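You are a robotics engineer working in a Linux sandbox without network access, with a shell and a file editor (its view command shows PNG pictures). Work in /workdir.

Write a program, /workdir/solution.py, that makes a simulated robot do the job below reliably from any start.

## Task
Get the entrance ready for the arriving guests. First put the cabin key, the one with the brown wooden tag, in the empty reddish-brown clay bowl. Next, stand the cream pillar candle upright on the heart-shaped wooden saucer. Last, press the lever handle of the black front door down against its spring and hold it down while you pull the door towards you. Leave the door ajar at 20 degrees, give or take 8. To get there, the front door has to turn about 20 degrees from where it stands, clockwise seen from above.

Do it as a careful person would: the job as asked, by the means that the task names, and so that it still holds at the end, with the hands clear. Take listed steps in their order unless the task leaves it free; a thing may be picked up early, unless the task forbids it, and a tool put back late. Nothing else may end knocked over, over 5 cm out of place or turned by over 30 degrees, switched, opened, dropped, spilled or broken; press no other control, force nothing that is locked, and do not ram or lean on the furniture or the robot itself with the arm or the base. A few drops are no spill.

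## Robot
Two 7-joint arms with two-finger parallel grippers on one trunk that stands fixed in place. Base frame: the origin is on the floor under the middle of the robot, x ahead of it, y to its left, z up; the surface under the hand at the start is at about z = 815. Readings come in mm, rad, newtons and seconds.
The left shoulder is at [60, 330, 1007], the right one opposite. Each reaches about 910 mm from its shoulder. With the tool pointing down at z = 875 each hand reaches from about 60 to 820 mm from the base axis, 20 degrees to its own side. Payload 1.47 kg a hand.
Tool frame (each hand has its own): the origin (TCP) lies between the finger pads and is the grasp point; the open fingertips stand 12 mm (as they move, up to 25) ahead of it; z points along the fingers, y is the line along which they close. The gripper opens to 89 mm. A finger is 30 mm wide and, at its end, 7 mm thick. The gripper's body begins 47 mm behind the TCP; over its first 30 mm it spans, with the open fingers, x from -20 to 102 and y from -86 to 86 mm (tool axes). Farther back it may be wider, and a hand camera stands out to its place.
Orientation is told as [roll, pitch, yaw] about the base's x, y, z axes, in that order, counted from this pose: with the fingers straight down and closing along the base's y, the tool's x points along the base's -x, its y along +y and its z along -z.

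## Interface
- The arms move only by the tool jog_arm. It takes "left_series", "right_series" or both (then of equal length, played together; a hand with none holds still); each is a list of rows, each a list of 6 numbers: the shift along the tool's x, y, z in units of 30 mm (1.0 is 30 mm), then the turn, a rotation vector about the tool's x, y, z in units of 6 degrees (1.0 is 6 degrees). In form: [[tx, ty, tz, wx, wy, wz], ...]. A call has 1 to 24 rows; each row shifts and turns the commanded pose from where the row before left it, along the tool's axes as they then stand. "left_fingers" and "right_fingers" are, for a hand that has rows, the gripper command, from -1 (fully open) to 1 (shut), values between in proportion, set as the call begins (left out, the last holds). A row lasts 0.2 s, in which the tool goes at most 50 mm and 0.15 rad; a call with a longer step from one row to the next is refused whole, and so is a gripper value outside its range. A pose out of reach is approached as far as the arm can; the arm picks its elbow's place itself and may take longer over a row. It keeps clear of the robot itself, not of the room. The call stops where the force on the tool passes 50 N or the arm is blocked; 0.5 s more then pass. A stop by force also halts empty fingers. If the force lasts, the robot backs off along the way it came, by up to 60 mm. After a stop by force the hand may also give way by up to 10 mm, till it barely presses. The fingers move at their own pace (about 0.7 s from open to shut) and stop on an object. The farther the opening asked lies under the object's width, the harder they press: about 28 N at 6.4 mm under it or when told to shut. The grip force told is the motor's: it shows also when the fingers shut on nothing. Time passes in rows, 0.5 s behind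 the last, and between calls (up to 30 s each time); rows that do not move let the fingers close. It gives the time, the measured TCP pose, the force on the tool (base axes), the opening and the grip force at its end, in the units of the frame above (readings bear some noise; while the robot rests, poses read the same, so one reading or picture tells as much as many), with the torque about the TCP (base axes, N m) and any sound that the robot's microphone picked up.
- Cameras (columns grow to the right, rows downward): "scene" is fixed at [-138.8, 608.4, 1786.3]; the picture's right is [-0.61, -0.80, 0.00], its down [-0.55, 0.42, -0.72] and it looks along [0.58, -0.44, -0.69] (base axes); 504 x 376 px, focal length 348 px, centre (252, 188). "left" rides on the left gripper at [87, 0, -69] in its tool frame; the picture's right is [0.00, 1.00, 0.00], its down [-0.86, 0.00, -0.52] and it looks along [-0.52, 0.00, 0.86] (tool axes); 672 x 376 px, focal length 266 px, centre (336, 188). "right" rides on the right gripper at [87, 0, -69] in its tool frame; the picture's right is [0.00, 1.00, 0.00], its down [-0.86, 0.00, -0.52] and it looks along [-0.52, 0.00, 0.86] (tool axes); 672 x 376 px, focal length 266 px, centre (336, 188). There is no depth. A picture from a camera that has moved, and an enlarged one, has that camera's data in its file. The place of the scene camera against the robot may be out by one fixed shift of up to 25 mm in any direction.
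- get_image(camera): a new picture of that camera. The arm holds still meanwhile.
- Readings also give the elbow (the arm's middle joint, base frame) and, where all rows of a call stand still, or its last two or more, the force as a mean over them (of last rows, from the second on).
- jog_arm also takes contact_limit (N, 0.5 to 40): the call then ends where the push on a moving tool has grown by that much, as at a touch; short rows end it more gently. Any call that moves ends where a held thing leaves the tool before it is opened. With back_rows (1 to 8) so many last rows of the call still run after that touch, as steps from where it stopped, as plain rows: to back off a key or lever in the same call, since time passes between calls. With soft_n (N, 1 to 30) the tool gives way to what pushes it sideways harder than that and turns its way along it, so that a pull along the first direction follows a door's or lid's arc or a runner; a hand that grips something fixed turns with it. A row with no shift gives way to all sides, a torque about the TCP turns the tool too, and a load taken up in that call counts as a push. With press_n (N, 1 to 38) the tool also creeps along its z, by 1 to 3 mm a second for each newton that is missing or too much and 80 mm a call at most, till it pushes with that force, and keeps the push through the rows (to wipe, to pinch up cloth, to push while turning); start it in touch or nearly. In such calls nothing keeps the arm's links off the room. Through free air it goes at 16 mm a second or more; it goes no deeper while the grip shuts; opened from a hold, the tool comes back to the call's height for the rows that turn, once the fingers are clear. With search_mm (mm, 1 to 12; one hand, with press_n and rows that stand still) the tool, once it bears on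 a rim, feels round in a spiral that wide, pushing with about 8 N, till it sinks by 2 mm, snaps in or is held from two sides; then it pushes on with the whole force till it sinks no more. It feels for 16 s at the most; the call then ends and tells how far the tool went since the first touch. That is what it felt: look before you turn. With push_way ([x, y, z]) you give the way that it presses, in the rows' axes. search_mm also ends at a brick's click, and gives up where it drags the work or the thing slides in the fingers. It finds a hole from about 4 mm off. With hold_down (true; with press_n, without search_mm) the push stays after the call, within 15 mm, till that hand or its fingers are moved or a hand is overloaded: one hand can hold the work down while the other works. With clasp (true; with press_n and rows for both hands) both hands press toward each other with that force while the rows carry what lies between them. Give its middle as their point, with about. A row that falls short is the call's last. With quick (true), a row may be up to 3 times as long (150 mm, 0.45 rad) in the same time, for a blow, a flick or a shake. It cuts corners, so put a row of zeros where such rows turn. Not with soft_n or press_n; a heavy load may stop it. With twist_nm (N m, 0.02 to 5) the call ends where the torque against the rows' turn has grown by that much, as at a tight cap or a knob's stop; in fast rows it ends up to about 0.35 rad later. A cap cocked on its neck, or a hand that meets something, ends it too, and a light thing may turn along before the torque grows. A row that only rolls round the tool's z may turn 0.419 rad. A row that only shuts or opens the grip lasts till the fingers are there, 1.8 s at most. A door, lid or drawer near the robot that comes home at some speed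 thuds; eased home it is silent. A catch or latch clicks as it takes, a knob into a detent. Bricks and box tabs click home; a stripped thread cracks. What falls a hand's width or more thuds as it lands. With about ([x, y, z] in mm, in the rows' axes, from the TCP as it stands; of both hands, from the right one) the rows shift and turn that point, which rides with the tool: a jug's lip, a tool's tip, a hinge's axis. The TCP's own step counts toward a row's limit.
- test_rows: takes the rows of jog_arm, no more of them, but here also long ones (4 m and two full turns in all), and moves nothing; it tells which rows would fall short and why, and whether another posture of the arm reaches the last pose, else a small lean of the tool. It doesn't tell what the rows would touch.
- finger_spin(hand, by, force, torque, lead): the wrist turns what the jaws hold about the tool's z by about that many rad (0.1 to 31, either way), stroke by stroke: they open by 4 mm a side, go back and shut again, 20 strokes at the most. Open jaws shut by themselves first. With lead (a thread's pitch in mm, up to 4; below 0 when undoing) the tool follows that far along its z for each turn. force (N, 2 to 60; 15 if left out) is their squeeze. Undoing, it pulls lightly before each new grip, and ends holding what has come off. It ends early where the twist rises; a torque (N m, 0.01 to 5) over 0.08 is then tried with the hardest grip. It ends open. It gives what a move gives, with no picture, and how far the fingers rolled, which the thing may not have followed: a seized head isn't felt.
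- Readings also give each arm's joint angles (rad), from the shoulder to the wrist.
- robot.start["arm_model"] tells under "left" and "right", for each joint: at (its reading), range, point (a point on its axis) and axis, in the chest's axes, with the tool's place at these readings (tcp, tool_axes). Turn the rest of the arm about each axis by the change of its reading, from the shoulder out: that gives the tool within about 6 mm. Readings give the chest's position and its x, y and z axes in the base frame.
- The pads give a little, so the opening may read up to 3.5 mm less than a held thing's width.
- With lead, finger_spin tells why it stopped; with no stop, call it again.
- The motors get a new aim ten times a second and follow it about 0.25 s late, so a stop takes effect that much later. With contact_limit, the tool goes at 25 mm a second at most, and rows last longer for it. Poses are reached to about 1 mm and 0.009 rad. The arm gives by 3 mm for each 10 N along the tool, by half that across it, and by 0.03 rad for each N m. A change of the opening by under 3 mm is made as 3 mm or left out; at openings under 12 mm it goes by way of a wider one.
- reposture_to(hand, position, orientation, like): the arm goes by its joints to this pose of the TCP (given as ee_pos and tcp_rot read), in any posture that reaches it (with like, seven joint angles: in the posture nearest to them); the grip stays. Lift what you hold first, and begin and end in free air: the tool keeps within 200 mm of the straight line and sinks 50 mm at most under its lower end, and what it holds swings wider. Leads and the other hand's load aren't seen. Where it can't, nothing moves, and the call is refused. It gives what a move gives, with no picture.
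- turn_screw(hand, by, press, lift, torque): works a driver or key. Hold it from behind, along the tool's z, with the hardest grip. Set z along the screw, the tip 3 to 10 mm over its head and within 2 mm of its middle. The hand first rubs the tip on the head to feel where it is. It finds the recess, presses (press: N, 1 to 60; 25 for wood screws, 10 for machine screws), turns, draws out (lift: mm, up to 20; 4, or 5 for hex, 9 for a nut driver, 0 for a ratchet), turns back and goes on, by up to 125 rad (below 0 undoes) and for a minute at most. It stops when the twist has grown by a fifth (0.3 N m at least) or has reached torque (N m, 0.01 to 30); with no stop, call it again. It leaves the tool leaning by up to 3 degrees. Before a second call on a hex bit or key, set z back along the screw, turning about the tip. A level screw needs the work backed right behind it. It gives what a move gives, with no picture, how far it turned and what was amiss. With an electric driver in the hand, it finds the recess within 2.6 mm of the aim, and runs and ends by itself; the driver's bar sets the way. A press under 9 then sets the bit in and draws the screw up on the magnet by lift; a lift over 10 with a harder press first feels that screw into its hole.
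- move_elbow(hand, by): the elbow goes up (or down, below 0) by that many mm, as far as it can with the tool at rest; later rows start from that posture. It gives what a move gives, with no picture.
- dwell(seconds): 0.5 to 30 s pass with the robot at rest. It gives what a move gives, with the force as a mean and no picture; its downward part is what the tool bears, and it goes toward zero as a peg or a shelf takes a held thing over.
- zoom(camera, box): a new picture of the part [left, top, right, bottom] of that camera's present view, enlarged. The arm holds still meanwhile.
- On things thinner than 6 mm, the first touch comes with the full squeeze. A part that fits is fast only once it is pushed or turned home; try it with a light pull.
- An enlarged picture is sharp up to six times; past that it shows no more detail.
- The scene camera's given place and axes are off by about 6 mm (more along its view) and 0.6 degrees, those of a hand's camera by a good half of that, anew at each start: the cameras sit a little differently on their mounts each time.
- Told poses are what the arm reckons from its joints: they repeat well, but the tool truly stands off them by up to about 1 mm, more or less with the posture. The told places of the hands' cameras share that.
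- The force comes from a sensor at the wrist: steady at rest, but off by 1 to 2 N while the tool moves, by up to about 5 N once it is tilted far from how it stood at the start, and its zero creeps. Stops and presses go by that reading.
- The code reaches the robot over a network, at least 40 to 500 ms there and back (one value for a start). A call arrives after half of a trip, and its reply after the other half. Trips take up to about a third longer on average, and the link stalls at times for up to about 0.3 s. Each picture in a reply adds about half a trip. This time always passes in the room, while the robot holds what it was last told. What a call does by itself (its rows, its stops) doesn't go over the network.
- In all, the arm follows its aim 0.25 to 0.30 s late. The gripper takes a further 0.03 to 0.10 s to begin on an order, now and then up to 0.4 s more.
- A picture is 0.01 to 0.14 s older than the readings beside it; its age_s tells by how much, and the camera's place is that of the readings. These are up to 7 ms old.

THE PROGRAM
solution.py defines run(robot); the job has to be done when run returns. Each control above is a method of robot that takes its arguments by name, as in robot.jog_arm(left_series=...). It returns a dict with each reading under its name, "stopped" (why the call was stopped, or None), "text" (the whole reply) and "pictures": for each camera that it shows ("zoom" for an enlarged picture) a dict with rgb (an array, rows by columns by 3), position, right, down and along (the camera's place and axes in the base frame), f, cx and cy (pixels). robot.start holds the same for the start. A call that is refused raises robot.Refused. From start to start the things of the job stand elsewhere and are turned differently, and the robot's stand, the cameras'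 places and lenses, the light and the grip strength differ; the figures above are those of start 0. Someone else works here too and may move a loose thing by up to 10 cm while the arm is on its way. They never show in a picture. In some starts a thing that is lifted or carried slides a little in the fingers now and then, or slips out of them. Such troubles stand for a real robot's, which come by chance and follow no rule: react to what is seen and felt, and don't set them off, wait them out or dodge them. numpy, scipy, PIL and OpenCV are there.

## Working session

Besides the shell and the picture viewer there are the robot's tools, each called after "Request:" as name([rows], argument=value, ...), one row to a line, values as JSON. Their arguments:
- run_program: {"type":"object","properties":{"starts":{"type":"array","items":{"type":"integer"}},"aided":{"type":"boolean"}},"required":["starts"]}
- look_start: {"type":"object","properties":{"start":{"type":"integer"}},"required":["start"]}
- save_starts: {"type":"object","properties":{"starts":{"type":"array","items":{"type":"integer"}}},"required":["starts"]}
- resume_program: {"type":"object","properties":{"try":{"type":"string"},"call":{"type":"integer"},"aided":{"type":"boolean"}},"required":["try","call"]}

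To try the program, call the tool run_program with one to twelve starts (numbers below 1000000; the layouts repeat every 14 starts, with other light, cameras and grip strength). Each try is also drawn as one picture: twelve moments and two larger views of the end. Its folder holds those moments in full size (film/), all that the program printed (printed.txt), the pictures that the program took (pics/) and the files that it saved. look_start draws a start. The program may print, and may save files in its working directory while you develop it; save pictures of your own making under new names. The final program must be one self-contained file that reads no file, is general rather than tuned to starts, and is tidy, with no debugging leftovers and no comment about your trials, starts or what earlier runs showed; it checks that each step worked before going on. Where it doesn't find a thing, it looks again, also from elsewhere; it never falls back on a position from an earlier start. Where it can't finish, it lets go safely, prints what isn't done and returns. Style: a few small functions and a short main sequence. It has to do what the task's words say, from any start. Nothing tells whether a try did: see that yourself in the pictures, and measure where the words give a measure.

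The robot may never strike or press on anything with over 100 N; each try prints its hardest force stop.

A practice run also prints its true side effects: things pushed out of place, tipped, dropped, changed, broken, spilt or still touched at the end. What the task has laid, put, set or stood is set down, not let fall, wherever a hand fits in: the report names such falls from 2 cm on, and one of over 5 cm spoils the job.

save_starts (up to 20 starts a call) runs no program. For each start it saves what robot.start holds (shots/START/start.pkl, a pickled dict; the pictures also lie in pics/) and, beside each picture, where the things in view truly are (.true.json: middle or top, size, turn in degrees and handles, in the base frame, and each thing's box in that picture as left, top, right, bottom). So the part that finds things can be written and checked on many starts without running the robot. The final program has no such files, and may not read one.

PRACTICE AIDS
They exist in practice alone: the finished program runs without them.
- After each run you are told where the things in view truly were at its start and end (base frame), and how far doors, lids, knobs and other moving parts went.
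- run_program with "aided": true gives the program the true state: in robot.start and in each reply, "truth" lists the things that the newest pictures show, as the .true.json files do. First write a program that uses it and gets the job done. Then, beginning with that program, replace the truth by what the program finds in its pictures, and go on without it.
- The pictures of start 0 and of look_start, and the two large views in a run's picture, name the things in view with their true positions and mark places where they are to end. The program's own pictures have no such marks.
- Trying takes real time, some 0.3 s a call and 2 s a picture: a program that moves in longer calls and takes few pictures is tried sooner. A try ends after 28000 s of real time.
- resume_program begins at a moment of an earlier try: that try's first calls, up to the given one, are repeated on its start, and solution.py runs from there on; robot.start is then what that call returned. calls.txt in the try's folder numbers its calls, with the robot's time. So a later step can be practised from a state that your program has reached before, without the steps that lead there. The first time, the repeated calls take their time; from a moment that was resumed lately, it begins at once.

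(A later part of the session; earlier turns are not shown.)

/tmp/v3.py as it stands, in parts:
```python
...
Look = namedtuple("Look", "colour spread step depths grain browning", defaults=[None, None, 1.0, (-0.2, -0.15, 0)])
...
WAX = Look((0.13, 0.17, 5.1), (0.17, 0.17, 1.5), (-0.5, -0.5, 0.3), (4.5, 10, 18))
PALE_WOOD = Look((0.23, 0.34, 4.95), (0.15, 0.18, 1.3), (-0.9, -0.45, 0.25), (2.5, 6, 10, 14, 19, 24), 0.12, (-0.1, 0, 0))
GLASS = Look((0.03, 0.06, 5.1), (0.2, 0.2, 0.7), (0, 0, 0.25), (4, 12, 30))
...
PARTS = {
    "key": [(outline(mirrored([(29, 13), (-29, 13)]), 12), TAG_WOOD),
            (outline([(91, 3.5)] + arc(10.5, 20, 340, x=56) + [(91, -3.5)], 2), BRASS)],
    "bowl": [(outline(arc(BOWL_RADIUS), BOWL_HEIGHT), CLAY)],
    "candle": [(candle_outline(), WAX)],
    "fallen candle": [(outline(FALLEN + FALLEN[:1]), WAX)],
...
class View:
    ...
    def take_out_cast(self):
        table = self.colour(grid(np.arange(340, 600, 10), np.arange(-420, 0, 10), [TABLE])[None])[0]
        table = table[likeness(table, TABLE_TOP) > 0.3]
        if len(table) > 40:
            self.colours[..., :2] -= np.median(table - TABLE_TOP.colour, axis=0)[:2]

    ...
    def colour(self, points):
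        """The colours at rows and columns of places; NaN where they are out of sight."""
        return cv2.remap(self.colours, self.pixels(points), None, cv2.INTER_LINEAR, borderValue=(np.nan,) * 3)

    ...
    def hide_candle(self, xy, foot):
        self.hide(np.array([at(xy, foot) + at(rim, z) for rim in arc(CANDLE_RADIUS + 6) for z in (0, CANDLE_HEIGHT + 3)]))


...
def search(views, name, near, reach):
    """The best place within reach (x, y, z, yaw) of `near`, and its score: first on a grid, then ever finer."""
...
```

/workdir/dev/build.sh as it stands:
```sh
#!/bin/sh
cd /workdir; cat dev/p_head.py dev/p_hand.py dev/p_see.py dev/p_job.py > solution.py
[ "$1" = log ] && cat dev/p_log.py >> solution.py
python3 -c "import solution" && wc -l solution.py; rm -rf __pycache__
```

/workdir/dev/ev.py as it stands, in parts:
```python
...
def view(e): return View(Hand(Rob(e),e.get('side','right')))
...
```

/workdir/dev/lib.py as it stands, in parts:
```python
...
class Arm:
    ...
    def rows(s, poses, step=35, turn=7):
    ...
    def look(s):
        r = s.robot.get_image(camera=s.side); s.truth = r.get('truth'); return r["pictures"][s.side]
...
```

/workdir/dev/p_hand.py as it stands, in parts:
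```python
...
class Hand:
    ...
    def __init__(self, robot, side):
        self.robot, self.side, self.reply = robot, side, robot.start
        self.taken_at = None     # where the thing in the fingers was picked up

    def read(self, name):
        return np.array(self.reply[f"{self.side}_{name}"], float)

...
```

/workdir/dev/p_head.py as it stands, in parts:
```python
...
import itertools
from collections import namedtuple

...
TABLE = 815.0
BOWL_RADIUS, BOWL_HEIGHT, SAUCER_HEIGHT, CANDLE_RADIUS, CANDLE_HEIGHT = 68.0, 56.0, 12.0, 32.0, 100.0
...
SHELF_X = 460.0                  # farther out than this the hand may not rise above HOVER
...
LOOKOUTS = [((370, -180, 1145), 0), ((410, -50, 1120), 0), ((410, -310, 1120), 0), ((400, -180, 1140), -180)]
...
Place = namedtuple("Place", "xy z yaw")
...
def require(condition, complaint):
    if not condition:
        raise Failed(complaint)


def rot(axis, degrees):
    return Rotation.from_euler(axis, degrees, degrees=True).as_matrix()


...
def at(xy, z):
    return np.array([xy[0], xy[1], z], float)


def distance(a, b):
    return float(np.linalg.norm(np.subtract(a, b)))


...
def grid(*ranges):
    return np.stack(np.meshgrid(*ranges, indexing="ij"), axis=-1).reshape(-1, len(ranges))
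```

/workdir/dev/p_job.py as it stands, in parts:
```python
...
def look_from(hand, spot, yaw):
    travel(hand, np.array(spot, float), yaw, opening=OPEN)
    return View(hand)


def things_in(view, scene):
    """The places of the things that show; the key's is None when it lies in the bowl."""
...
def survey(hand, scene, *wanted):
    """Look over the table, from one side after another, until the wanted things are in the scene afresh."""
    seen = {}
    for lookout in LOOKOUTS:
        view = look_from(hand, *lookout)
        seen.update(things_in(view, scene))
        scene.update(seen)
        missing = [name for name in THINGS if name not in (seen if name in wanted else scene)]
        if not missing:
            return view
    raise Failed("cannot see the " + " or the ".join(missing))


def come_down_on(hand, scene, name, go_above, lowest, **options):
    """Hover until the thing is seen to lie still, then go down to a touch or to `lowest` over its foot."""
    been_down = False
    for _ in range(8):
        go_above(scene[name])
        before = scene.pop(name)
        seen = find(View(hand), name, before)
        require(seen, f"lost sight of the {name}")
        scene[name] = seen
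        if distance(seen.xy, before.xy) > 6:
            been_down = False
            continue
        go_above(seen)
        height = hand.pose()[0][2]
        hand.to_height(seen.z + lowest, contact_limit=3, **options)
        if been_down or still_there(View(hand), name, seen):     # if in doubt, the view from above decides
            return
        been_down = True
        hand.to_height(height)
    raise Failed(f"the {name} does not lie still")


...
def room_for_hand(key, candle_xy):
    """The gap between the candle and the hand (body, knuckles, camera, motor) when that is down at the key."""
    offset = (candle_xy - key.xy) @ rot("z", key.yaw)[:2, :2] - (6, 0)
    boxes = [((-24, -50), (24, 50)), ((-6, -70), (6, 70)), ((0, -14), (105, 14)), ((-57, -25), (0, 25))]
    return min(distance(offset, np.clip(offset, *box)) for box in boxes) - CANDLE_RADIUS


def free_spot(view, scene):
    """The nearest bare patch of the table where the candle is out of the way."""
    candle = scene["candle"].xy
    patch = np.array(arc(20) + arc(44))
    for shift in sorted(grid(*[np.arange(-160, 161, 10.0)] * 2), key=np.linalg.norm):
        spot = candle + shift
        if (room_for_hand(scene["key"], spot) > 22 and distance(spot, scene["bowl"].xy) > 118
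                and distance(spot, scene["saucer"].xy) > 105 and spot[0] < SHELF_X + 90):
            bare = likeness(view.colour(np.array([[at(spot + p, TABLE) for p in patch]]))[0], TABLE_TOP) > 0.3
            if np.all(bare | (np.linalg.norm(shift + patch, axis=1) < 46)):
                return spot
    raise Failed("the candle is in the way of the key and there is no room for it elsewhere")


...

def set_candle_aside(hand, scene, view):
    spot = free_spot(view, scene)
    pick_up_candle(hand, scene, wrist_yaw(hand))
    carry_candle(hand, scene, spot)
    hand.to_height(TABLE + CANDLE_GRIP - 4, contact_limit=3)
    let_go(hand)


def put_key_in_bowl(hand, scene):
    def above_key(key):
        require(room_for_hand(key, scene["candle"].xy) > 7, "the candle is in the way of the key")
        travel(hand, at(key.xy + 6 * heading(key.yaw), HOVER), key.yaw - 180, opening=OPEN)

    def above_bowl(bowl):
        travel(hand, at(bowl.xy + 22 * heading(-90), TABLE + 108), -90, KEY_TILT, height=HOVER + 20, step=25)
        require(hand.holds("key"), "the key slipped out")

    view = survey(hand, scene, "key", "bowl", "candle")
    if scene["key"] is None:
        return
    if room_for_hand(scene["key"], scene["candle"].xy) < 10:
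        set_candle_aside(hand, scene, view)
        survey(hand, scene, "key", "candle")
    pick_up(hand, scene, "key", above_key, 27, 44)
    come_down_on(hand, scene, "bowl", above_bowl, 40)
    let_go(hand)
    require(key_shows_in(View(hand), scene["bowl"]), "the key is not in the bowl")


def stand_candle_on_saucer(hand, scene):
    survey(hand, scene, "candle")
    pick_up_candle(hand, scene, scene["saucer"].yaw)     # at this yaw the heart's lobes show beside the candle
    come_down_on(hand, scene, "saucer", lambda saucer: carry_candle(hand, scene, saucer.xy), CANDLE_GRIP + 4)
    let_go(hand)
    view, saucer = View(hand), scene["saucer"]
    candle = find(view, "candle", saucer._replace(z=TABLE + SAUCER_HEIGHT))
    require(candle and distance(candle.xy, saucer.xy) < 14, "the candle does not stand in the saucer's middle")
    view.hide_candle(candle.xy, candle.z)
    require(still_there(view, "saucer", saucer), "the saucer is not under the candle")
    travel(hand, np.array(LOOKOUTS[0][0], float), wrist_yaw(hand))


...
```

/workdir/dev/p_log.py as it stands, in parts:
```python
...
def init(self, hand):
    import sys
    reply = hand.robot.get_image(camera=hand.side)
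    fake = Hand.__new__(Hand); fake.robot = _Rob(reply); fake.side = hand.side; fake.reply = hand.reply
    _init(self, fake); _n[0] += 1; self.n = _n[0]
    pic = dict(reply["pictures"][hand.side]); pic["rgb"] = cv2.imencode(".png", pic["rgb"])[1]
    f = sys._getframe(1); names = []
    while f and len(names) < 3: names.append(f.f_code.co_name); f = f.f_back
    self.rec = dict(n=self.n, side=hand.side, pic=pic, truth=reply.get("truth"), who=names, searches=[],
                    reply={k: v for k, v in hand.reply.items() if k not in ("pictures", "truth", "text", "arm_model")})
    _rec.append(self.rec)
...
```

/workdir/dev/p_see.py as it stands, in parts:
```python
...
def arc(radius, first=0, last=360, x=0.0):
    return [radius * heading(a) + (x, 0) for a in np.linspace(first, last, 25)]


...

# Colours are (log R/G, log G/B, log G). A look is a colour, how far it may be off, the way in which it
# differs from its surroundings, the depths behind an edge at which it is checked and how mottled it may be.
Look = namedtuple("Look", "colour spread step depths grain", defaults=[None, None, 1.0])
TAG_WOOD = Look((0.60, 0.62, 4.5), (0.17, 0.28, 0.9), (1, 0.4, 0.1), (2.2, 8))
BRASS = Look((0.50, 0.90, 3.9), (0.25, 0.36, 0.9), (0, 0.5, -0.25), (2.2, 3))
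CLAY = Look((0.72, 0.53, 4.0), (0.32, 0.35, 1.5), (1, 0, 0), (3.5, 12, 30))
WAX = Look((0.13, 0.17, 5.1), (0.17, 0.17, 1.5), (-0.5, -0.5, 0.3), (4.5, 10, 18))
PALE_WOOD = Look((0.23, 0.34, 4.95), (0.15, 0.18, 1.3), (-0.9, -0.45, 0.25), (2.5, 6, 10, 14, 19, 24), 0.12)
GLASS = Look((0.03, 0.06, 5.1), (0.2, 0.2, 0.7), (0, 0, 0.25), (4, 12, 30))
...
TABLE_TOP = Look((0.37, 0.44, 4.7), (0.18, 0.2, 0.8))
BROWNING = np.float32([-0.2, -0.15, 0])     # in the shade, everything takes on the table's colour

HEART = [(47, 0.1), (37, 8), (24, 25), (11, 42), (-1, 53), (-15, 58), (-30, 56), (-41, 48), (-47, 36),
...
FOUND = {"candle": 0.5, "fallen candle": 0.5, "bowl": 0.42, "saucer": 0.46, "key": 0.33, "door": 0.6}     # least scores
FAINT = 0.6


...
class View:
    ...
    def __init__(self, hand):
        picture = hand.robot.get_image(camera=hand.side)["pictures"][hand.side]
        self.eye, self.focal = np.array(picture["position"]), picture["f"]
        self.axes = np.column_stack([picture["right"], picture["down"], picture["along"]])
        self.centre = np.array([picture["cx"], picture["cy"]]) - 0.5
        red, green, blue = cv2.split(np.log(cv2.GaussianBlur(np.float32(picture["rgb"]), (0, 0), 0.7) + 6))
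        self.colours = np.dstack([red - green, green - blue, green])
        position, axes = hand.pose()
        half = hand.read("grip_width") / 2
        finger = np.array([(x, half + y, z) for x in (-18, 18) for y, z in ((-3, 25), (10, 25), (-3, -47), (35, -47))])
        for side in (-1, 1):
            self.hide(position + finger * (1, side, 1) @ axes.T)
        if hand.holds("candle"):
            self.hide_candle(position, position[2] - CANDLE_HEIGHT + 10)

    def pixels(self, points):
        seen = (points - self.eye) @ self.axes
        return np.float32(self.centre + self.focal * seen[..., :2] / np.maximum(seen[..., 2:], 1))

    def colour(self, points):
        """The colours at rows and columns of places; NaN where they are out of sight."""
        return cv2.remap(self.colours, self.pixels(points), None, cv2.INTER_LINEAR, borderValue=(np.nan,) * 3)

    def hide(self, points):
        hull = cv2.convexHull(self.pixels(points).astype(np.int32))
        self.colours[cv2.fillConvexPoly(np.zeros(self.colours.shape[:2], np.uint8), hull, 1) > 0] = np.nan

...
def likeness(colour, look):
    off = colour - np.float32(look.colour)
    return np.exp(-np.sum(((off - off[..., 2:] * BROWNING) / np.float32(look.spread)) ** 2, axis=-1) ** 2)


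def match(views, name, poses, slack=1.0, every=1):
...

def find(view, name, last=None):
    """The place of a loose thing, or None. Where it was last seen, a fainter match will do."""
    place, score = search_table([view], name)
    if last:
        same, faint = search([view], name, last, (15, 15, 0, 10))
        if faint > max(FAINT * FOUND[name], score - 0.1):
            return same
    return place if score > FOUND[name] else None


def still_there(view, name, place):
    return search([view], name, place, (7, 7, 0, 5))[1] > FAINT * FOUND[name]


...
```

```bash
sed 's/  */ /g' /tmp/cmp.txt | awk '/py$/{v=$0;n=0;k++;next}{print $1,$2,($3~/[a-z]/?$3:""),k,$0}' | sort -s -k1,3 | sed 's/^[a-z]* [a-z]* [a-z]* //' | cut -c1-190 | grep -v "saucer hover 2\|saucer low 2\|low raised"
```

```text
1 bowl hover 36 true [0.53 0.58 0.63] false [0.2 0.24 0.27] localfalse [0.16 0.24 0.31] margin [0.33 0.36] err [3.4 7.8] start160:11=0.53 start126:13=0.55 _start11:14=0.58
2 bowl hover 36 true [0.57 0.59 0.66] false [0.22 0.25 0.27] localfalse [0.17 0.26 0.3 ] margin [0.33 0.36] err [3.5 7.8] 6_start6:19=0.57 start126:13=0.58 6_start2:14=0.59
3 bowl hover 36 true [0.51 0.54 0.59] false [0.2 0.23 0.27] localfalse [0.16 0.23 0.29] margin [0.24 0.33] err [3.6 7.7] _start11:14=0.51 6_start6:19=0.52 start129:4=0.53
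1 bowl low 36 true [0.46 0.64 0.72] false [0.23 0.25 0.3 ] localfalse [0.16 0.21 0.27] margin [0.24 0.38] err [3.6 8. ] _start11:15=0.46 start159:9=0.58 start156:17=0.60
2 bowl low 36 true [0.46 0.64 0.73] false [0.24 0.27 0.31] localfalse [0.16 0.23 0.28] margin [0.25 0.39] err [3.7 9.3] _start11:15=0.46 start159:9=0.60 start156:17=0.61
3 bowl low 36 true [0.44 0.62 0.7 ] false [0.23 0.26 0.3 ] localfalse [0.16 0.21 0.27] margin [0.22 0.35] err [3.8 9.1] _start11:15=0.44 start159:9=0.57 start156:17=0.58
1 bowl survey 64 true [0.7 0.73 0.78] false [0.18 0.21 0.24] localfalse [0.13 0.18 0.25] margin [0.5 0.53] err [ 4.2 11. ] shot6:0=0.70 shot2:0=0.71 shot16:0=0.71
2 bowl survey 64 true [0.68 0.73 0.8 ] false [0.18 0.2 0.23] localfalse [0.13 0.18 0.25] margin [0.5 0.54] err [ 4.3 10.8] shot6:0=0.68 shot36:0=0.70 shot2:0=0.70
3 bowl survey 64 true [0.63 0.68 0.75] false [0.15 0.19 0.22] localfalse [0.11 0.17 0.22] margin [0.46 0.5 ] err [ 4.5 10.9] shot6:0=0.63 shot2:0=0.65 shot36:0=0.66
1 candle hover 44 true [0.42 0.65 0.83] false [0.18 0.27 0.39] localfalse [0.04 0.14 0.21] margin [0.13 0.42] err [2.9 7.4] start160:3=0.42 start125:10=0.46 start152:11=0.52
2 candle hover 44 true [0.3 0.68 0.86] false [0.17 0.27 0.35] localfalse [0.04 0.14 0.24] margin [-0.05 0.51] err [2.9 7. ] start125:10=0.30 start125:9=0.40 start153:9=0.62
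3 candle hover 44 true [0.39 0.61 0.8 ] false [0.16 0.23 0.28] localfalse [0.03 0.13 0.22] margin [0.14 0.44] err [2.7 7.4] start125:10=0.39 start125:9=0.48 start153:9=0.54
1 candle hover raised 37 true [0.39 0.57 0.8 ] false [0.2 0.26 0.3 ] localfalse [0.09 0.19 0.24] margin [0.18 0.37] err [2.5 7.8] start125:15=0.39 start125:17=0.42 start153:28=0.48
2 candle hover raised 37 true [0.39 0.6 0.81] false [0.21 0.26 0.29] localfalse [0.08 0.19 0.24] margin [0.18 0.38] err [2.5 7.7] start125:15=0.39 start125:17=0.42 start153:28=0.48
3 candle hover raised 37 true [0.3 0.53 0.71] false [0.19 0.21 0.22] localfalse [0.05 0.17 0.24] margin [0.1 0.33] err [2.6 7.6] start125:15=0.30 start125:17=0.35 start153:28=0.38
1 candle low 44 true [0.38 0.48 0.64] false [0.22 0.25 0.32] localfalse [0.07 0.2 0.35] margin [0.16 0.24] err [3. 8.5] 6_start2:5=0.38 start124:10=0.40 _start11:5=0.42
2 candle low 44 true [0.36 0.43 0.67] false [0.21 0.25 0.29] localfalse [0.07 0.21 0.35] margin [0.11 0.2 ] err [ 3. 11.8] 6_start2:5=0.36 start125:11=0.38 _start11:5=0.39
3 candle low 44 true [0.3 0.39 0.63] false [0.2 0.25 0.26] localfalse [0.06 0.2 0.34] margin [0.08 0.15] err [ 2.9 14.2] start153:11=0.30 start125:11=0.34 _start11:5=0.34
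1 candle survey 64 true [0.49 0.74 0.86] false [0.3 0.37 0.4 ] localfalse [0.03 0.17 0.33] margin [0.13 0.41] err [3.2 8.8] start160:1=0.49 start152:1=0.61 6_start9:3=0.68
2 candle survey 64 true [0.69 0.79 0.87] false [0.3 0.35 0.37] localfalse [0.03 0.17 0.33] margin [0.36 0.5 ] err [3.1 9.2] 6_start9:3=0.69 start135:1=0.72 start125:1=0.74
3 candle survey 64 true [0.52 0.66 0.79] false [0.21 0.26 0.38] localfalse [0.03 0.15 0.3 ] margin [0.36 0.42] err [3. 9.8] start125:1=0.52 start125:1=0.55 shot10:0=0.64
1 candle survey raised 15 true [0.6 0.65 0.84] false [0.32 0.39 0.4 ] localfalse [0.07 0.18 0.27] margin [0.29 0.32] err [3.6 5.8] start125:18=0.60 start140:24=0.61 6_start7:17=0.72
2 candle survey raised 15 true [0.58 0.72 0.85] false [0.31 0.37 0.38] localfalse [0.07 0.19 0.27] margin [0.28 0.39] err [3.3 5.8] start125:18=0.58 start140:24=0.71 6_start4:17=0.72
3 candle survey raised 15 true [0.26 0.51 0.74] false [0.25 0.29 0.3 ] localfalse [0.05 0.15 0.24] margin [0.12 0.28] err [3.6 5.9] start125:18=0.26 start140:24=0.50 6_start7:17=0.53
1 key hover 43 true [0.68 0.77 0.85] false [0.1 0.15 0.26] localfalse [0. 0.03 0.14] margin [0.5 0.68] err [2.9 5.7] start154:2=0.68 _start12:4=0.70 start160:9=0.70
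2 key hover 43 true [0.78 0.82 0.86] false [0.11 0.16 0.19] localfalse [0. 0.02 0.14] margin [0.65 0.69] err [2.8 5.8] start125:3=0.78 start125:2=0.79 _start11:11=0.81
3 key hover 43 true [0.76 0.82 0.85] false [0.12 0.2 0.23] localfalse [0. 0.02 0.14] margin [0.62 0.67] err [3. 5.5] start125:3=0.76 start125:2=0.77 start154:2=0.78
1 key low 43 true [0. 0.23 0.46] false [0.05 0.16 0.25] localfalse [0. 0.05 0.17] margin [-0.01 0.23] err [ 4. 11.5] 6_start3:5=0.00 start152:3=0.08 _start12:5=0.08
2 key low 43 true [0. 0.24 0.53] false [0.05 0.16 0.24] localfalse [0. 0.04 0.15] margin [-0.01 0.21] err [ 4.3 11.5] 6_start3:5=0.00 _start12:5=0.10 start152:3=0.10
3 key low 43 true [0. 0.33 0.57] false [0.05 0.17 0.25] localfalse [0. 0.05 0.17] margin [-0.01 0.31] err [ 4.1 11.5] 6_start3:5=0.00 _start12:5=0.10 start152:3=0.17
1 key survey 63 true [0.47 0.64 0.79] false [0.15 0.21 0.29] localfalse [0. 0.04 0.19] margin [0.36 0.48] err [3.1 8.2] shot26:0=0.47 shot20:0=0.58 shot34:0=0.60
2 key survey 63 true [0.49 0.7 0.79] false [0.16 0.21 0.23] localfalse [0. 0.04 0.19] margin [0.38 0.52] err [3. 8.] shot26:0=0.49 start125:1=0.59 shot20:0=0.59
3 key survey 63 true [0.49 0.68 0.79] false [0.18 0.22 0.24] localfalse [0. 0.04 0.19] margin [0.35 0.49] err [3.1 7.9] shot26:0=0.49 shot34:0=0.56 start118:1=0.56
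1 saucer hover covered 40 true [0.15 0.37 0.6 ] false [0.23 0.33 0.41] localfalse [0.08 0.17 0.25] margin [-0.11 0.02] err [2.8 6.4] start160:26=0.15 start160:40=0.20 start160:19=0.23
2 saucer hover covered 40 true [0.37 0.47 0.62] false [0.21 0.36 0.44] localfalse [0.06 0.17 0.27] margin [-0.02 0.2 ] err [2.8 6.2] 6_start4:14=0.37 start140:18=0.39 start157:29=0.42
3 saucer hover covered 40 true [0.37 0.49 0.64] false [0.23 0.35 0.44] localfalse [0.06 0.19 0.29] margin [-0.03 0.21] err [2.6 6.7] 6_start4:14=0.37 start140:18=0.42 start157:29=0.43
1 saucer low covered 34 true [0.25 0.38 0.57] false [0.24 0.34 0.41] localfalse [0.07 0.19 0.33] margin [-0.11 0.07] err [3.2 7. ] 6_start4:15=0.25 _start12:18=0.29 start152:57=0.33
2 saucer low covered 34 true [0.25 0.42 0.54] false [0.21 0.36 0.43] localfalse [0.05 0.18 0.33] margin [-0.15 0.12] err [3.2 7. ] 6_start4:15=0.25 start157:30=0.37 start140:19=0.38
3 saucer low covered 34 true [0.26 0.42 0.57] false [0.22 0.37 0.45] localfalse [0.06 0.19 0.33] margin [-0.16 0.11] err [2.9 7.1] 6_start4:15=0.26 start157:30=0.38 start140:19=0.40
1 saucer survey 66 true [0.63 0.72 0.84] false [0.34 0.38 0.48] localfalse [0.09 0.18 0.28] margin [0.29 0.4 ] err [ 2.9 10.9] start133:1=0.63 start125:1=0.64 start125:1=0.64
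2 saucer survey 66 true [0.41 0.69 0.83] false [0.32 0.37 0.49] localfalse [0.07 0.17 0.28] margin [0.08 0.38] err [ 3.1 10.7] start133:1=0.41 6_start7:3=0.47 start125:1=0.47
3 saucer survey 66 true [0.47 0.72 0.83] false [0.33 0.38 0.48] localfalse [0.08 0.17 0.28] margin [0.12 0.38] err [ 2.9 10.8] start133:1=0.47 start125:1=0.55 start125:1=0.55
1 saucer survey covered 15 true [0.16 0.28 0.41] false [0.35 0.4 0.42] localfalse [0.06 0.15 0.21] margin [-0.19 -0.08] err [4. 7.3] _start12:20=0.16 _start10:17=0.27 start150:17=0.29
2 saucer survey covered 15 true [0.26 0.3 0.45] false [0.31 0.37 0.41] localfalse [0.05 0.14 0.19] margin [-0.03 -0. ] err [3.8 7.6] _start10:17=0.26 start150:17=0.30 6_start7:17=0.30
3 saucer survey covered 15 true [0.26 0.32 0.43] false [0.33 0.41 0.43] localfalse [0.05 0.15 0.2 ] margin [-0.08 -0.01] err [3.5 7.3] _start10:17=0.26 start150:17=0.30 6_start7:17=0.34
```

```bash
cd /workdir && cat > dev/sc.py <<'EOF'
import sys; sys.path.insert(0,'/workdir/dev')
from ev import *
n=sys.argv[1]; rows=[]
for o in pickle.load(open('/workdir/dev/cache.pkl','rb')):
    if o['name']!=n: continue
    v=view(o); tp=o['tp']
    if o['hide']: v.hide_candle(*o['hide'])
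    p,s=search([v],n,Place(tp[:2],tp[2],tp[3]),(10,10,0,5)); p=np.r_[p]
    if n=='candle': p[3]=np.degrees(np.arctan2(*(v.eye-p[:3])[1::-1]))
    edge=PARTS[n][0][0]; R=rot('z',p[3])
    i=v.colour((p[:3]+(edge[:,:3]-8*edge[:,3:])@R.T)[None])[0]; i=i[np.isfinite(i[:,0])]
    if len(i)>8: rows.append((o['run'][-8:],o['kind'],s,*np.median(i,0)))
A=np.array([r[3:] for r in rows]); X=np.c_[np.ones(len(A)),A[:,2]-4.95]; c=np.linalg.lstsq(X,A[:,:2],rcond=None)[0]; res=A[:,:2]-X@c
print(c,res.std(0),res.min(0),res.max(0),np.percentile(A[:,2],[0,5,50,95,100]),np.corrcoef(res.T)[0,1])
for i in np.argsort([r[2] for r in rows])[:16]: print(rows[i][:2],round(rows[i][2],2),A[i],res[i])
EOF
P=/tmp/v3.py python3 dev/sc.py saucer;  python3 dev/sc.py saucer | head -2; P=/tmp/v3.py python3 dev/sc.py candle | head -12
```

```text
[[ 0.23  0.33]
 [-0.16 -0.05]] [0.03 0.02] [-0.08 -0.08] [0.08 0.03] [4.37 4.53 4.96 5.24 5.47] 0.7629436601692337
('6_start6', 'low') 0.22 [0.2  0.33 4.95] [-0.02  0.  ]
('6_start6', 'hover') 0.26 [0.21 0.34 5.02] [-0.01  0.01]
('_start10', 'survey covered') 0.26 [0.28 0.33 4.74] [ 0.01 -0.01]
('6_start7', 'survey covered') 0.3 [0.13 0.24 5.24] [-0.06 -0.08]
('start150', 'survey covered') 0.3 [0.28 0.33 4.9 ] [0.04 0.  ]
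('_start12', 'survey covered') 0.36 [0.27 0.33 4.57] [-0.02 -0.02]
('6_start4', 'hover covered') 0.36 [0.23 0.34 4.69] [-0.04 -0.  ]
('6_start6', 'survey covered') 0.36 [0.27 0.33 4.49] [-0.03 -0.02]
('6_start2', 'survey covered') 0.37 [0.25 0.33 4.44] [-0.06 -0.03]
('start157', 'low covered') 0.37 [0.24 0.33 4.86] [-0.01 -0.  ]
('start140', 'low covered') 0.38 [0.22 0.31 4.97] [-0.   -0.02]
('6_start8', 'survey covered') 0.39 [0.17 0.28 5.18] [-0.02 -0.03]
('start140', 'hover covered') 0.4 [0.17 0.28 5.13] [-0.03 -0.04]
('start133', 'survey') 0.41 [0.13 0.25 5.25] [-0.05 -0.07]
('start157', 'hover covered') 0.41 [0.24 0.33 4.92] [0. 0.]
('6_start1', 'low covered') 0.42 [0.15 0.29 5.23] [-0.03 -0.02]
[[ 0.23  0.32]
 [-0.17 -0.05]] [0.04 0.03] [-0.1  -0.08] [0.08 0.06] [3.91 4.53 4.97 5.22 5.47] 0.7001331218576501
[[ 0.14  0.18]
 [-0.19 -0.2 ]] [0.02 0.03] [-0.06 -0.07] [0.11 0.11] [4.56 4.77 5.26 5.45 5.56] 0.8260453922429931
('start125', 'hover') 0.3 [0.16 0.2  5.42] [0.11 0.11]
('6_start2', 'low') 0.36 [0.16 0.19 4.77] [-0.01 -0.03]
('start125', 'low') 0.38 [0.23 0.26 4.93] [0.09 0.08]
('_start11', 'low') 0.39 [0.25 0.27 4.65] [0.05 0.03]
('start125', 'hover raised') 0.39 [0.09 0.15 5.42] [0.04 0.06]
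('start125', 'hover') 0.4 [0.17 0.21 5.34] [0.1  0.11]
('start125', 'hover raised') 0.42 [0.11 0.16 5.3 ] [0.04 0.05]
('start125', 'low') 0.43 [0.22 0.27 4.88] [0.07 0.07]
('start150', 'low raised') 0.43 [0.23 0.28 4.56] [0.02 0.02]
('start124', 'low') 0.43 [0.21 0.22 4.57] [-0.   -0.04]
```

```bash
cd /workdir && python3 - <<'EOF'
s=open('/tmp/v3.py').read()
s=s.replace("0.12, (-0.1, 0, 0))","0.12, (-0.17, -0.06, 0))").replace("Look((0.23, 0.34, 4.95)","Look((0.22, 0.32, 4.95)").replace("-= np.median(table","-= 0.6 * np.median(table")
open('/tmp/v6.py','w').write(s)
EOF
P=/tmp/v6.py python3 dev/ev2.py saucer candle | sed 's/  */ /g' | grep -v "saucer hover 2\|saucer low 2\|low raised"
```

```text
candle hover 44 true [0.37 0.69 0.85] false [0.18 0.25 0.35] localfalse [0.04 0.13 0.23] margin [0.04 0.49] err [2.8 7.4] start125:10=0.37 start125:9=0.49 start153:9=0.66
candle hover raised 37 true [0.39 0.6 0.82] false [0.21 0.26 0.29] localfalse [0.09 0.18 0.26] margin [0.18 0.39] err [2.5 7.8] start125:15=0.39 start125:17=0.42 start153:28=0.48
candle low 44 true [0.36 0.47 0.66] false [0.21 0.25 0.28] localfalse [0.07 0.18 0.34] margin [0.13 0.21] err [3.1 8.6] 6_start2:5=0.36 _start11:5=0.39 start124:10=0.42
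candle survey 64 true [0.69 0.79 0.87] false [0.3 0.35 0.38] localfalse [0.03 0.16 0.37] margin [0.35 0.47] err [3.1 8.9] 6_start9:3=0.69 start125:1=0.74 start135:1=0.74
candle survey raised 15 true [0.59 0.71 0.85] false [0.32 0.37 0.38] localfalse [0.1 0.29 0.37] margin [0.29 0.39] err [3.4 5.7] start125:18=0.59 start140:24=0.68 6_start7:17=0.76
saucer hover covered 40 true [0.36 0.51 0.66] false [0.2 0.33 0.4 ] localfalse [0.06 0.21 0.26] margin [0.02 0.26] err [2.8 6.6] 6_start4:14=0.36 _start12:17=0.43 start157:29=0.47
saucer low covered 34 true [0.27 0.44 0.59] false [0.21 0.34 0.44] localfalse [0.05 0.13 0.21] margin [-0.08 0.13] err [2.9 6.9] 6_start4:15=0.27 start157:30=0.41 6_start1:27=0.42
saucer survey 66 true [0.61 0.78 0.84] false [0.32 0.37 0.45] localfalse [0.08 0.17 0.22] margin [0.28 0.45] err [ 3. 11.] start133:1=0.61 start125:1=0.66 start125:1=0.66
saucer survey covered 15 true [0.26 0.32 0.44] false [0.34 0.4 0.43] localfalse [0.05 0.17 0.34] margin [-0.05 -0.01] err [3.8 7.1] _start10:17=0.26 start150:17=0.30 _start12:20=0.34
```

```bash
cd /workdir && cp dev/p_see.py dev/p_see_017.py && cp dev/p_job.py dev/p_job_017.py && python3 - <<'EOF'
def edit(path, pairs):
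    s=open(path).read()
    for a,b in pairs:
        assert s.count(a)==1,(path,a,s.count(a))
        s=s.replace(a,b)
    open(path,'w').write(s)
edit('dev/p_head.py',[("from collections import namedtuple","from collections import Counter, namedtuple")])
edit('dev/p_hand.py',[("""        self.taken_at = None     # where the thing in the fingers was picked up
""","""        self.taken_at = None     # where the thing in the fingers was picked up
        self.missed = Counter()  # how often its camera has missed each thing from close by
""")])
edit('dev/p_see.py',[
("""# Colours are (log R/G, log G/B, log G). A look is a colour, how far it may be off, the way in which it
# differs from its surroundings, the depths behind an edge at which it is checked and how mottled it may be.
Look = namedtuple("Look", "colour spread step depths grain", defaults=[None, None, 1.0])
""","""# Colours are (log R/G, log G/B, log G). A look is a colour, how far it may be off, the way in which it
# differs from its surroundings, the depths behind an edge at which it is checked, how mottled it may be
# and how much of the table's colour it takes on in the shade.
Look = namedtuple("Look", "colour spread step depths grain browning", defaults=[None, None, 1.0, (0.2, 0.15, 0)])
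"""),
("PALE_WOOD = Look((0.23, 0.34, 4.95), (0.15, 0.18, 1.3), (-0.9, -0.45, 0.25), (2.5, 6, 10, 14, 19, 24), 0.12)",
 "PALE_WOOD = Look((0.22, 0.32, 4.95), (0.15, 0.18, 1.3), (-0.9, -0.45, 0.25), (2.5, 6, 10, 14, 19, 24), 0.12,\n                 (0.17, 0.06, 0))"),
("BROWNING = np.float32([-0.2, -0.15, 0])     # in the shade, everything takes on the table's colour\n",""),
("""    off = colour - np.float32(look.colour)
    return np.exp(-np.sum(((off - off[..., 2:] * BROWNING) / np.float32(look.spread)) ** 2, axis=-1) ** 2)
""","""    off = colour - np.float32(look.colour)
    off += off[..., 2:] * np.float32(look.browning)
    return np.exp(-np.sum((off / np.float32(look.spread)) ** 2, axis=-1) ** 2)
"""),
("""            self.hide_candle(position, position[2] - CANDLE_HEIGHT + 10)
""","""            self.hide_candle(position, position[2] - CANDLE_HEIGHT + 10)
        if hand.side == "right":
            self.lessen_cast()
        self.missed = hand.missed

    def lessen_cast(self):
        \"\"\"Take out most of the camera's colour cast, as the table top shows it.\"\"\"
        table = self.colour(grid(np.arange(340, 600, 10), np.arange(-420, 0, 10), [TABLE])[None])[0]
        table = table[likeness(table, TABLE_TOP) > 0.3]
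        if len(table) > 40:
            self.colours[..., :2] -= 0.6 * np.median(table - TABLE_TOP.colour, axis=0)[:2]
"""),
("""def find(view, name, last=None):
    \"\"\"The place of a loose thing, or None. Where it was last seen, a fainter match will do.\"\"\"
""","""def faint_score(view, name, rival=0.0):
    \"\"\"The score that will do where a thing was last seen; less if it shows poorly from close by.\"\"\"
    return max(0.6 * FOUND[name], rival - 0.1) * 0.75 ** min(view.missed[name], 3)


def find(view, name, last=None):
    \"\"\"The place of a loose thing, or None.\"\"\"
"""),
("        if faint > max(FAINT * FOUND[name], score - 0.1):\n","        if faint > faint_score(view, name, score):\n"),
("(7, 7, 0, 5))[1] > FAINT * FOUND[name]","(7, 7, 0, 5))[1] > faint_score(view, name)"),
("FAINT = 0.6\n",""),
])
edit('dev/p_job.py',[
("""        view = look_from(hand, *lookout)
        seen.update(things_in(view, scene))
""","""        seen.update(things_in(look_from(hand, *lookout), scene))
"""),
("""        if not missing:
            return view
""","""        if not missing:
            return
"""),
("""def come_down_on(""","""def require_sight(hand, name, seen):
    hand.missed[name] += not seen
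    require(seen, f"the {name} is not seen where it should be")


def come_down_on("""),
("""        require(seen, f"lost sight of the {name}")
""","""        require_sight(hand, name, seen)
"""),
("""def free_spot(view, scene):
    \"\"\"The nearest bare patch of the table where the candle is out of the way.\"\"\"
    candle = scene["candle"].xy
    patch = np.array(arc(20) + arc(44))
    for shift in sorted(grid(*[np.arange(-160, 161, 10.0)] * 2), key=np.linalg.norm):
        spot = candle + shift
        if (room_for_hand(scene["key"], spot) > 22 and distance(spot, scene["bowl"].xy) > 118
                and distance(spot, scene["saucer"].xy) > 105 and spot[0] < SHELF_X + 90):
            bare = likeness(view.colour(np.array([[at(spot + p, TABLE) for p in patch]]))[0], TABLE_TOP) > 0.3
            if np.all(bare | (np.linalg.norm(shift + patch, axis=1) < 46)):
                return spot
""","""def free_spot(hand, scene):
    \"\"\"The nearest bare patch of the table where the candle is out of the way.\"\"\"
    candle, patch = scene["candle"].xy, np.array(arc(20) + arc(44))
    spots = [spot for spot in candle + sorted(grid(*[np.arange(-200, 201, 10.0)] * 2), key=np.linalg.norm)
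             if room_for_hand(scene["key"], spot) > 22 and spot[0] < SHELF_X + 90
             and distance(spot, scene["bowl"].xy) > 118 and distance(spot, scene["saucer"].xy) > 105]
    for lookout in LOOKOUTS:
        view = look_from(hand, *lookout)
        for spot in spots:
            bare = likeness(view.colour(np.array([[at(spot + p, TABLE) for p in patch]]))[0], TABLE_TOP) > 0.3
            if np.all(bare | (np.linalg.norm(spot + patch - candle, axis=1) < 46)):
                return spot
"""),
("""def set_candle_aside(hand, scene, view):
    spot = free_spot(view, scene)
""","""def set_candle_aside(hand, scene):
    spot = free_spot(hand, scene)
"""),
("""    view = survey(hand, scene, "key", "bowl", "candle")""","""    survey(hand, scene, "key", "bowl", "candle")"""),
("set_candle_aside(hand, scene, view)\n        survey","set_candle_aside(hand, scene)\n        survey"),
("""    require(candle and distance(candle.xy, saucer.xy) < 14, "the candle does not stand in the saucer's middle")
""","""    require_sight(hand, "candle", candle)
    require(distance(candle.xy, saucer.xy) < 14, "the candle does not stand in the saucer's middle")
"""),
("""    require(still_there(view, "saucer", saucer), "the saucer is not under the candle")
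""","""    require_sight(hand, "saucer", still_there(view, "saucer", saucer))
"""),
])
edit('dev/p_log.py',[("fake.reply = hand.reply","fake.reply = hand.reply; fake.missed = hand.missed")])
EOF
dev/build.sh log && python3 dev/ev2.py saucer:covered | sed 's/  */ /g'; awk 'length>120{print FILENAME": "FNR": "length}' dev/p_head.py dev/p_hand.py dev/p_see.py dev/p_job.py
```

```text
740 solution.py
saucer hover covered 40 true [0.36 0.51 0.66] false [0.2 0.33 0.4 ] localfalse [0.05 0.13 0.29] margin [0.02 0.26] err [2.8 6.6] 6_start4:14=0.36 _start12:17=0.43 start157:29=0.47
saucer low covered 34 true [0.27 0.44 0.59] false [0.21 0.34 0.44] localfalse [0.05 0.16 0.26] margin [-0.08 0.13] err [2.9 6.9] 6_start4:15=0.27 start157:30=0.41 6_start1:27=0.42
saucer survey covered 15 true [0.26 0.32 0.44] false [0.34 0.4 0.43] localfalse [0.05 0.15 0.33] margin [-0.05 -0.01] err [3.8 7.1] _start10:17=0.26 start150:17=0.30 _start12:20=0.34
dev/p_see.py: 43: 122
dev/p_see.py: 102: 122
```

```bash
cd /workdir && cat > /tmp/fs.py <<'EOF'
import sys; sys.path.insert(0,'/workdir/dev')
from ev import *
exec(open('/workdir/dev/p_job.py').read())
R={e['n']:e for e in pickle.load(open('/workdir/runs/017_start154/views.pkl','rb'))}
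scene=things_in(view(R[15]),{}); print(scene)
order=iter([18,17,16])
def look_from(h,s,y):
    n=next(order); print('view',n); return view(R[n])
print(free_spot(None,scene))
EOF
python3 /tmp/fs.py; sed -n 43p dev/p_see.py; sed -n 102p dev/p_see.py
```

```text
{'candle': Place(xy=array([494.74, -95.29]), z=np.float64(815.0), yaw=np.float64(0.0)), 'bowl': Place(xy=array([ 390.07, -347.55]), z=np.float64(815.0), yaw=np.float64(0.0)), 'saucer': Place(xy=array([391.13, -49.91]), z=np.float64(815.0), yaw=np.float64(-0.4018102772918071)), 'key': Place(xy=array([ 415.02, -142.35]), z=np.float64(815.0), yaw=np.float64(-38.61256609765611))}
view 18
view 17
[494.74 -25.29]
FALLEN = [(end * CANDLE_HEIGHT / 2, end * y, CANDLE_RADIUS + z) for end in (1, -1) for y, z in arc(CANDLE_RADIUS, 180, 0)]
        self.hide(np.array([at(xy, foot) + at(rim, z) for rim in arc(CANDLE_RADIUS + 6) for z in (0, CANDLE_HEIGHT + 3)]))
```

```bash
cd /workdir && python3 - <<'EOF'
s=open('dev/p_see.py').read()
s=s.replace("""FALLEN = [(end * CANDLE_HEIGHT / 2, end * y, CANDLE_RADIUS + z) for end in (1, -1) for y, z in arc(CANDLE_RADIUS, 180, 0)]""",
"""FALLEN = [(end * CANDLE_HEIGHT / 2, end * y, CANDLE_RADIUS + z)
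          for end in (1, -1) for y, z in arc(CANDLE_RADIUS, 180, 0)]""")
s=s.replace("""        self.hide(np.array([at(xy, foot) + at(rim, z) for rim in arc(CANDLE_RADIUS + 6) for z in (0, CANDLE_HEIGHT + 3)]))""",
"""        rims = [at(rim, z) for rim in arc(CANDLE_RADIUS + 6) for z in (0, CANDLE_HEIGHT + 3)]
        self.hide(at(xy, foot) + rims)""")
open('dev/p_see.py','w').write(s)
EOF
dev/build.sh log
```

```text
742 solution.py
```

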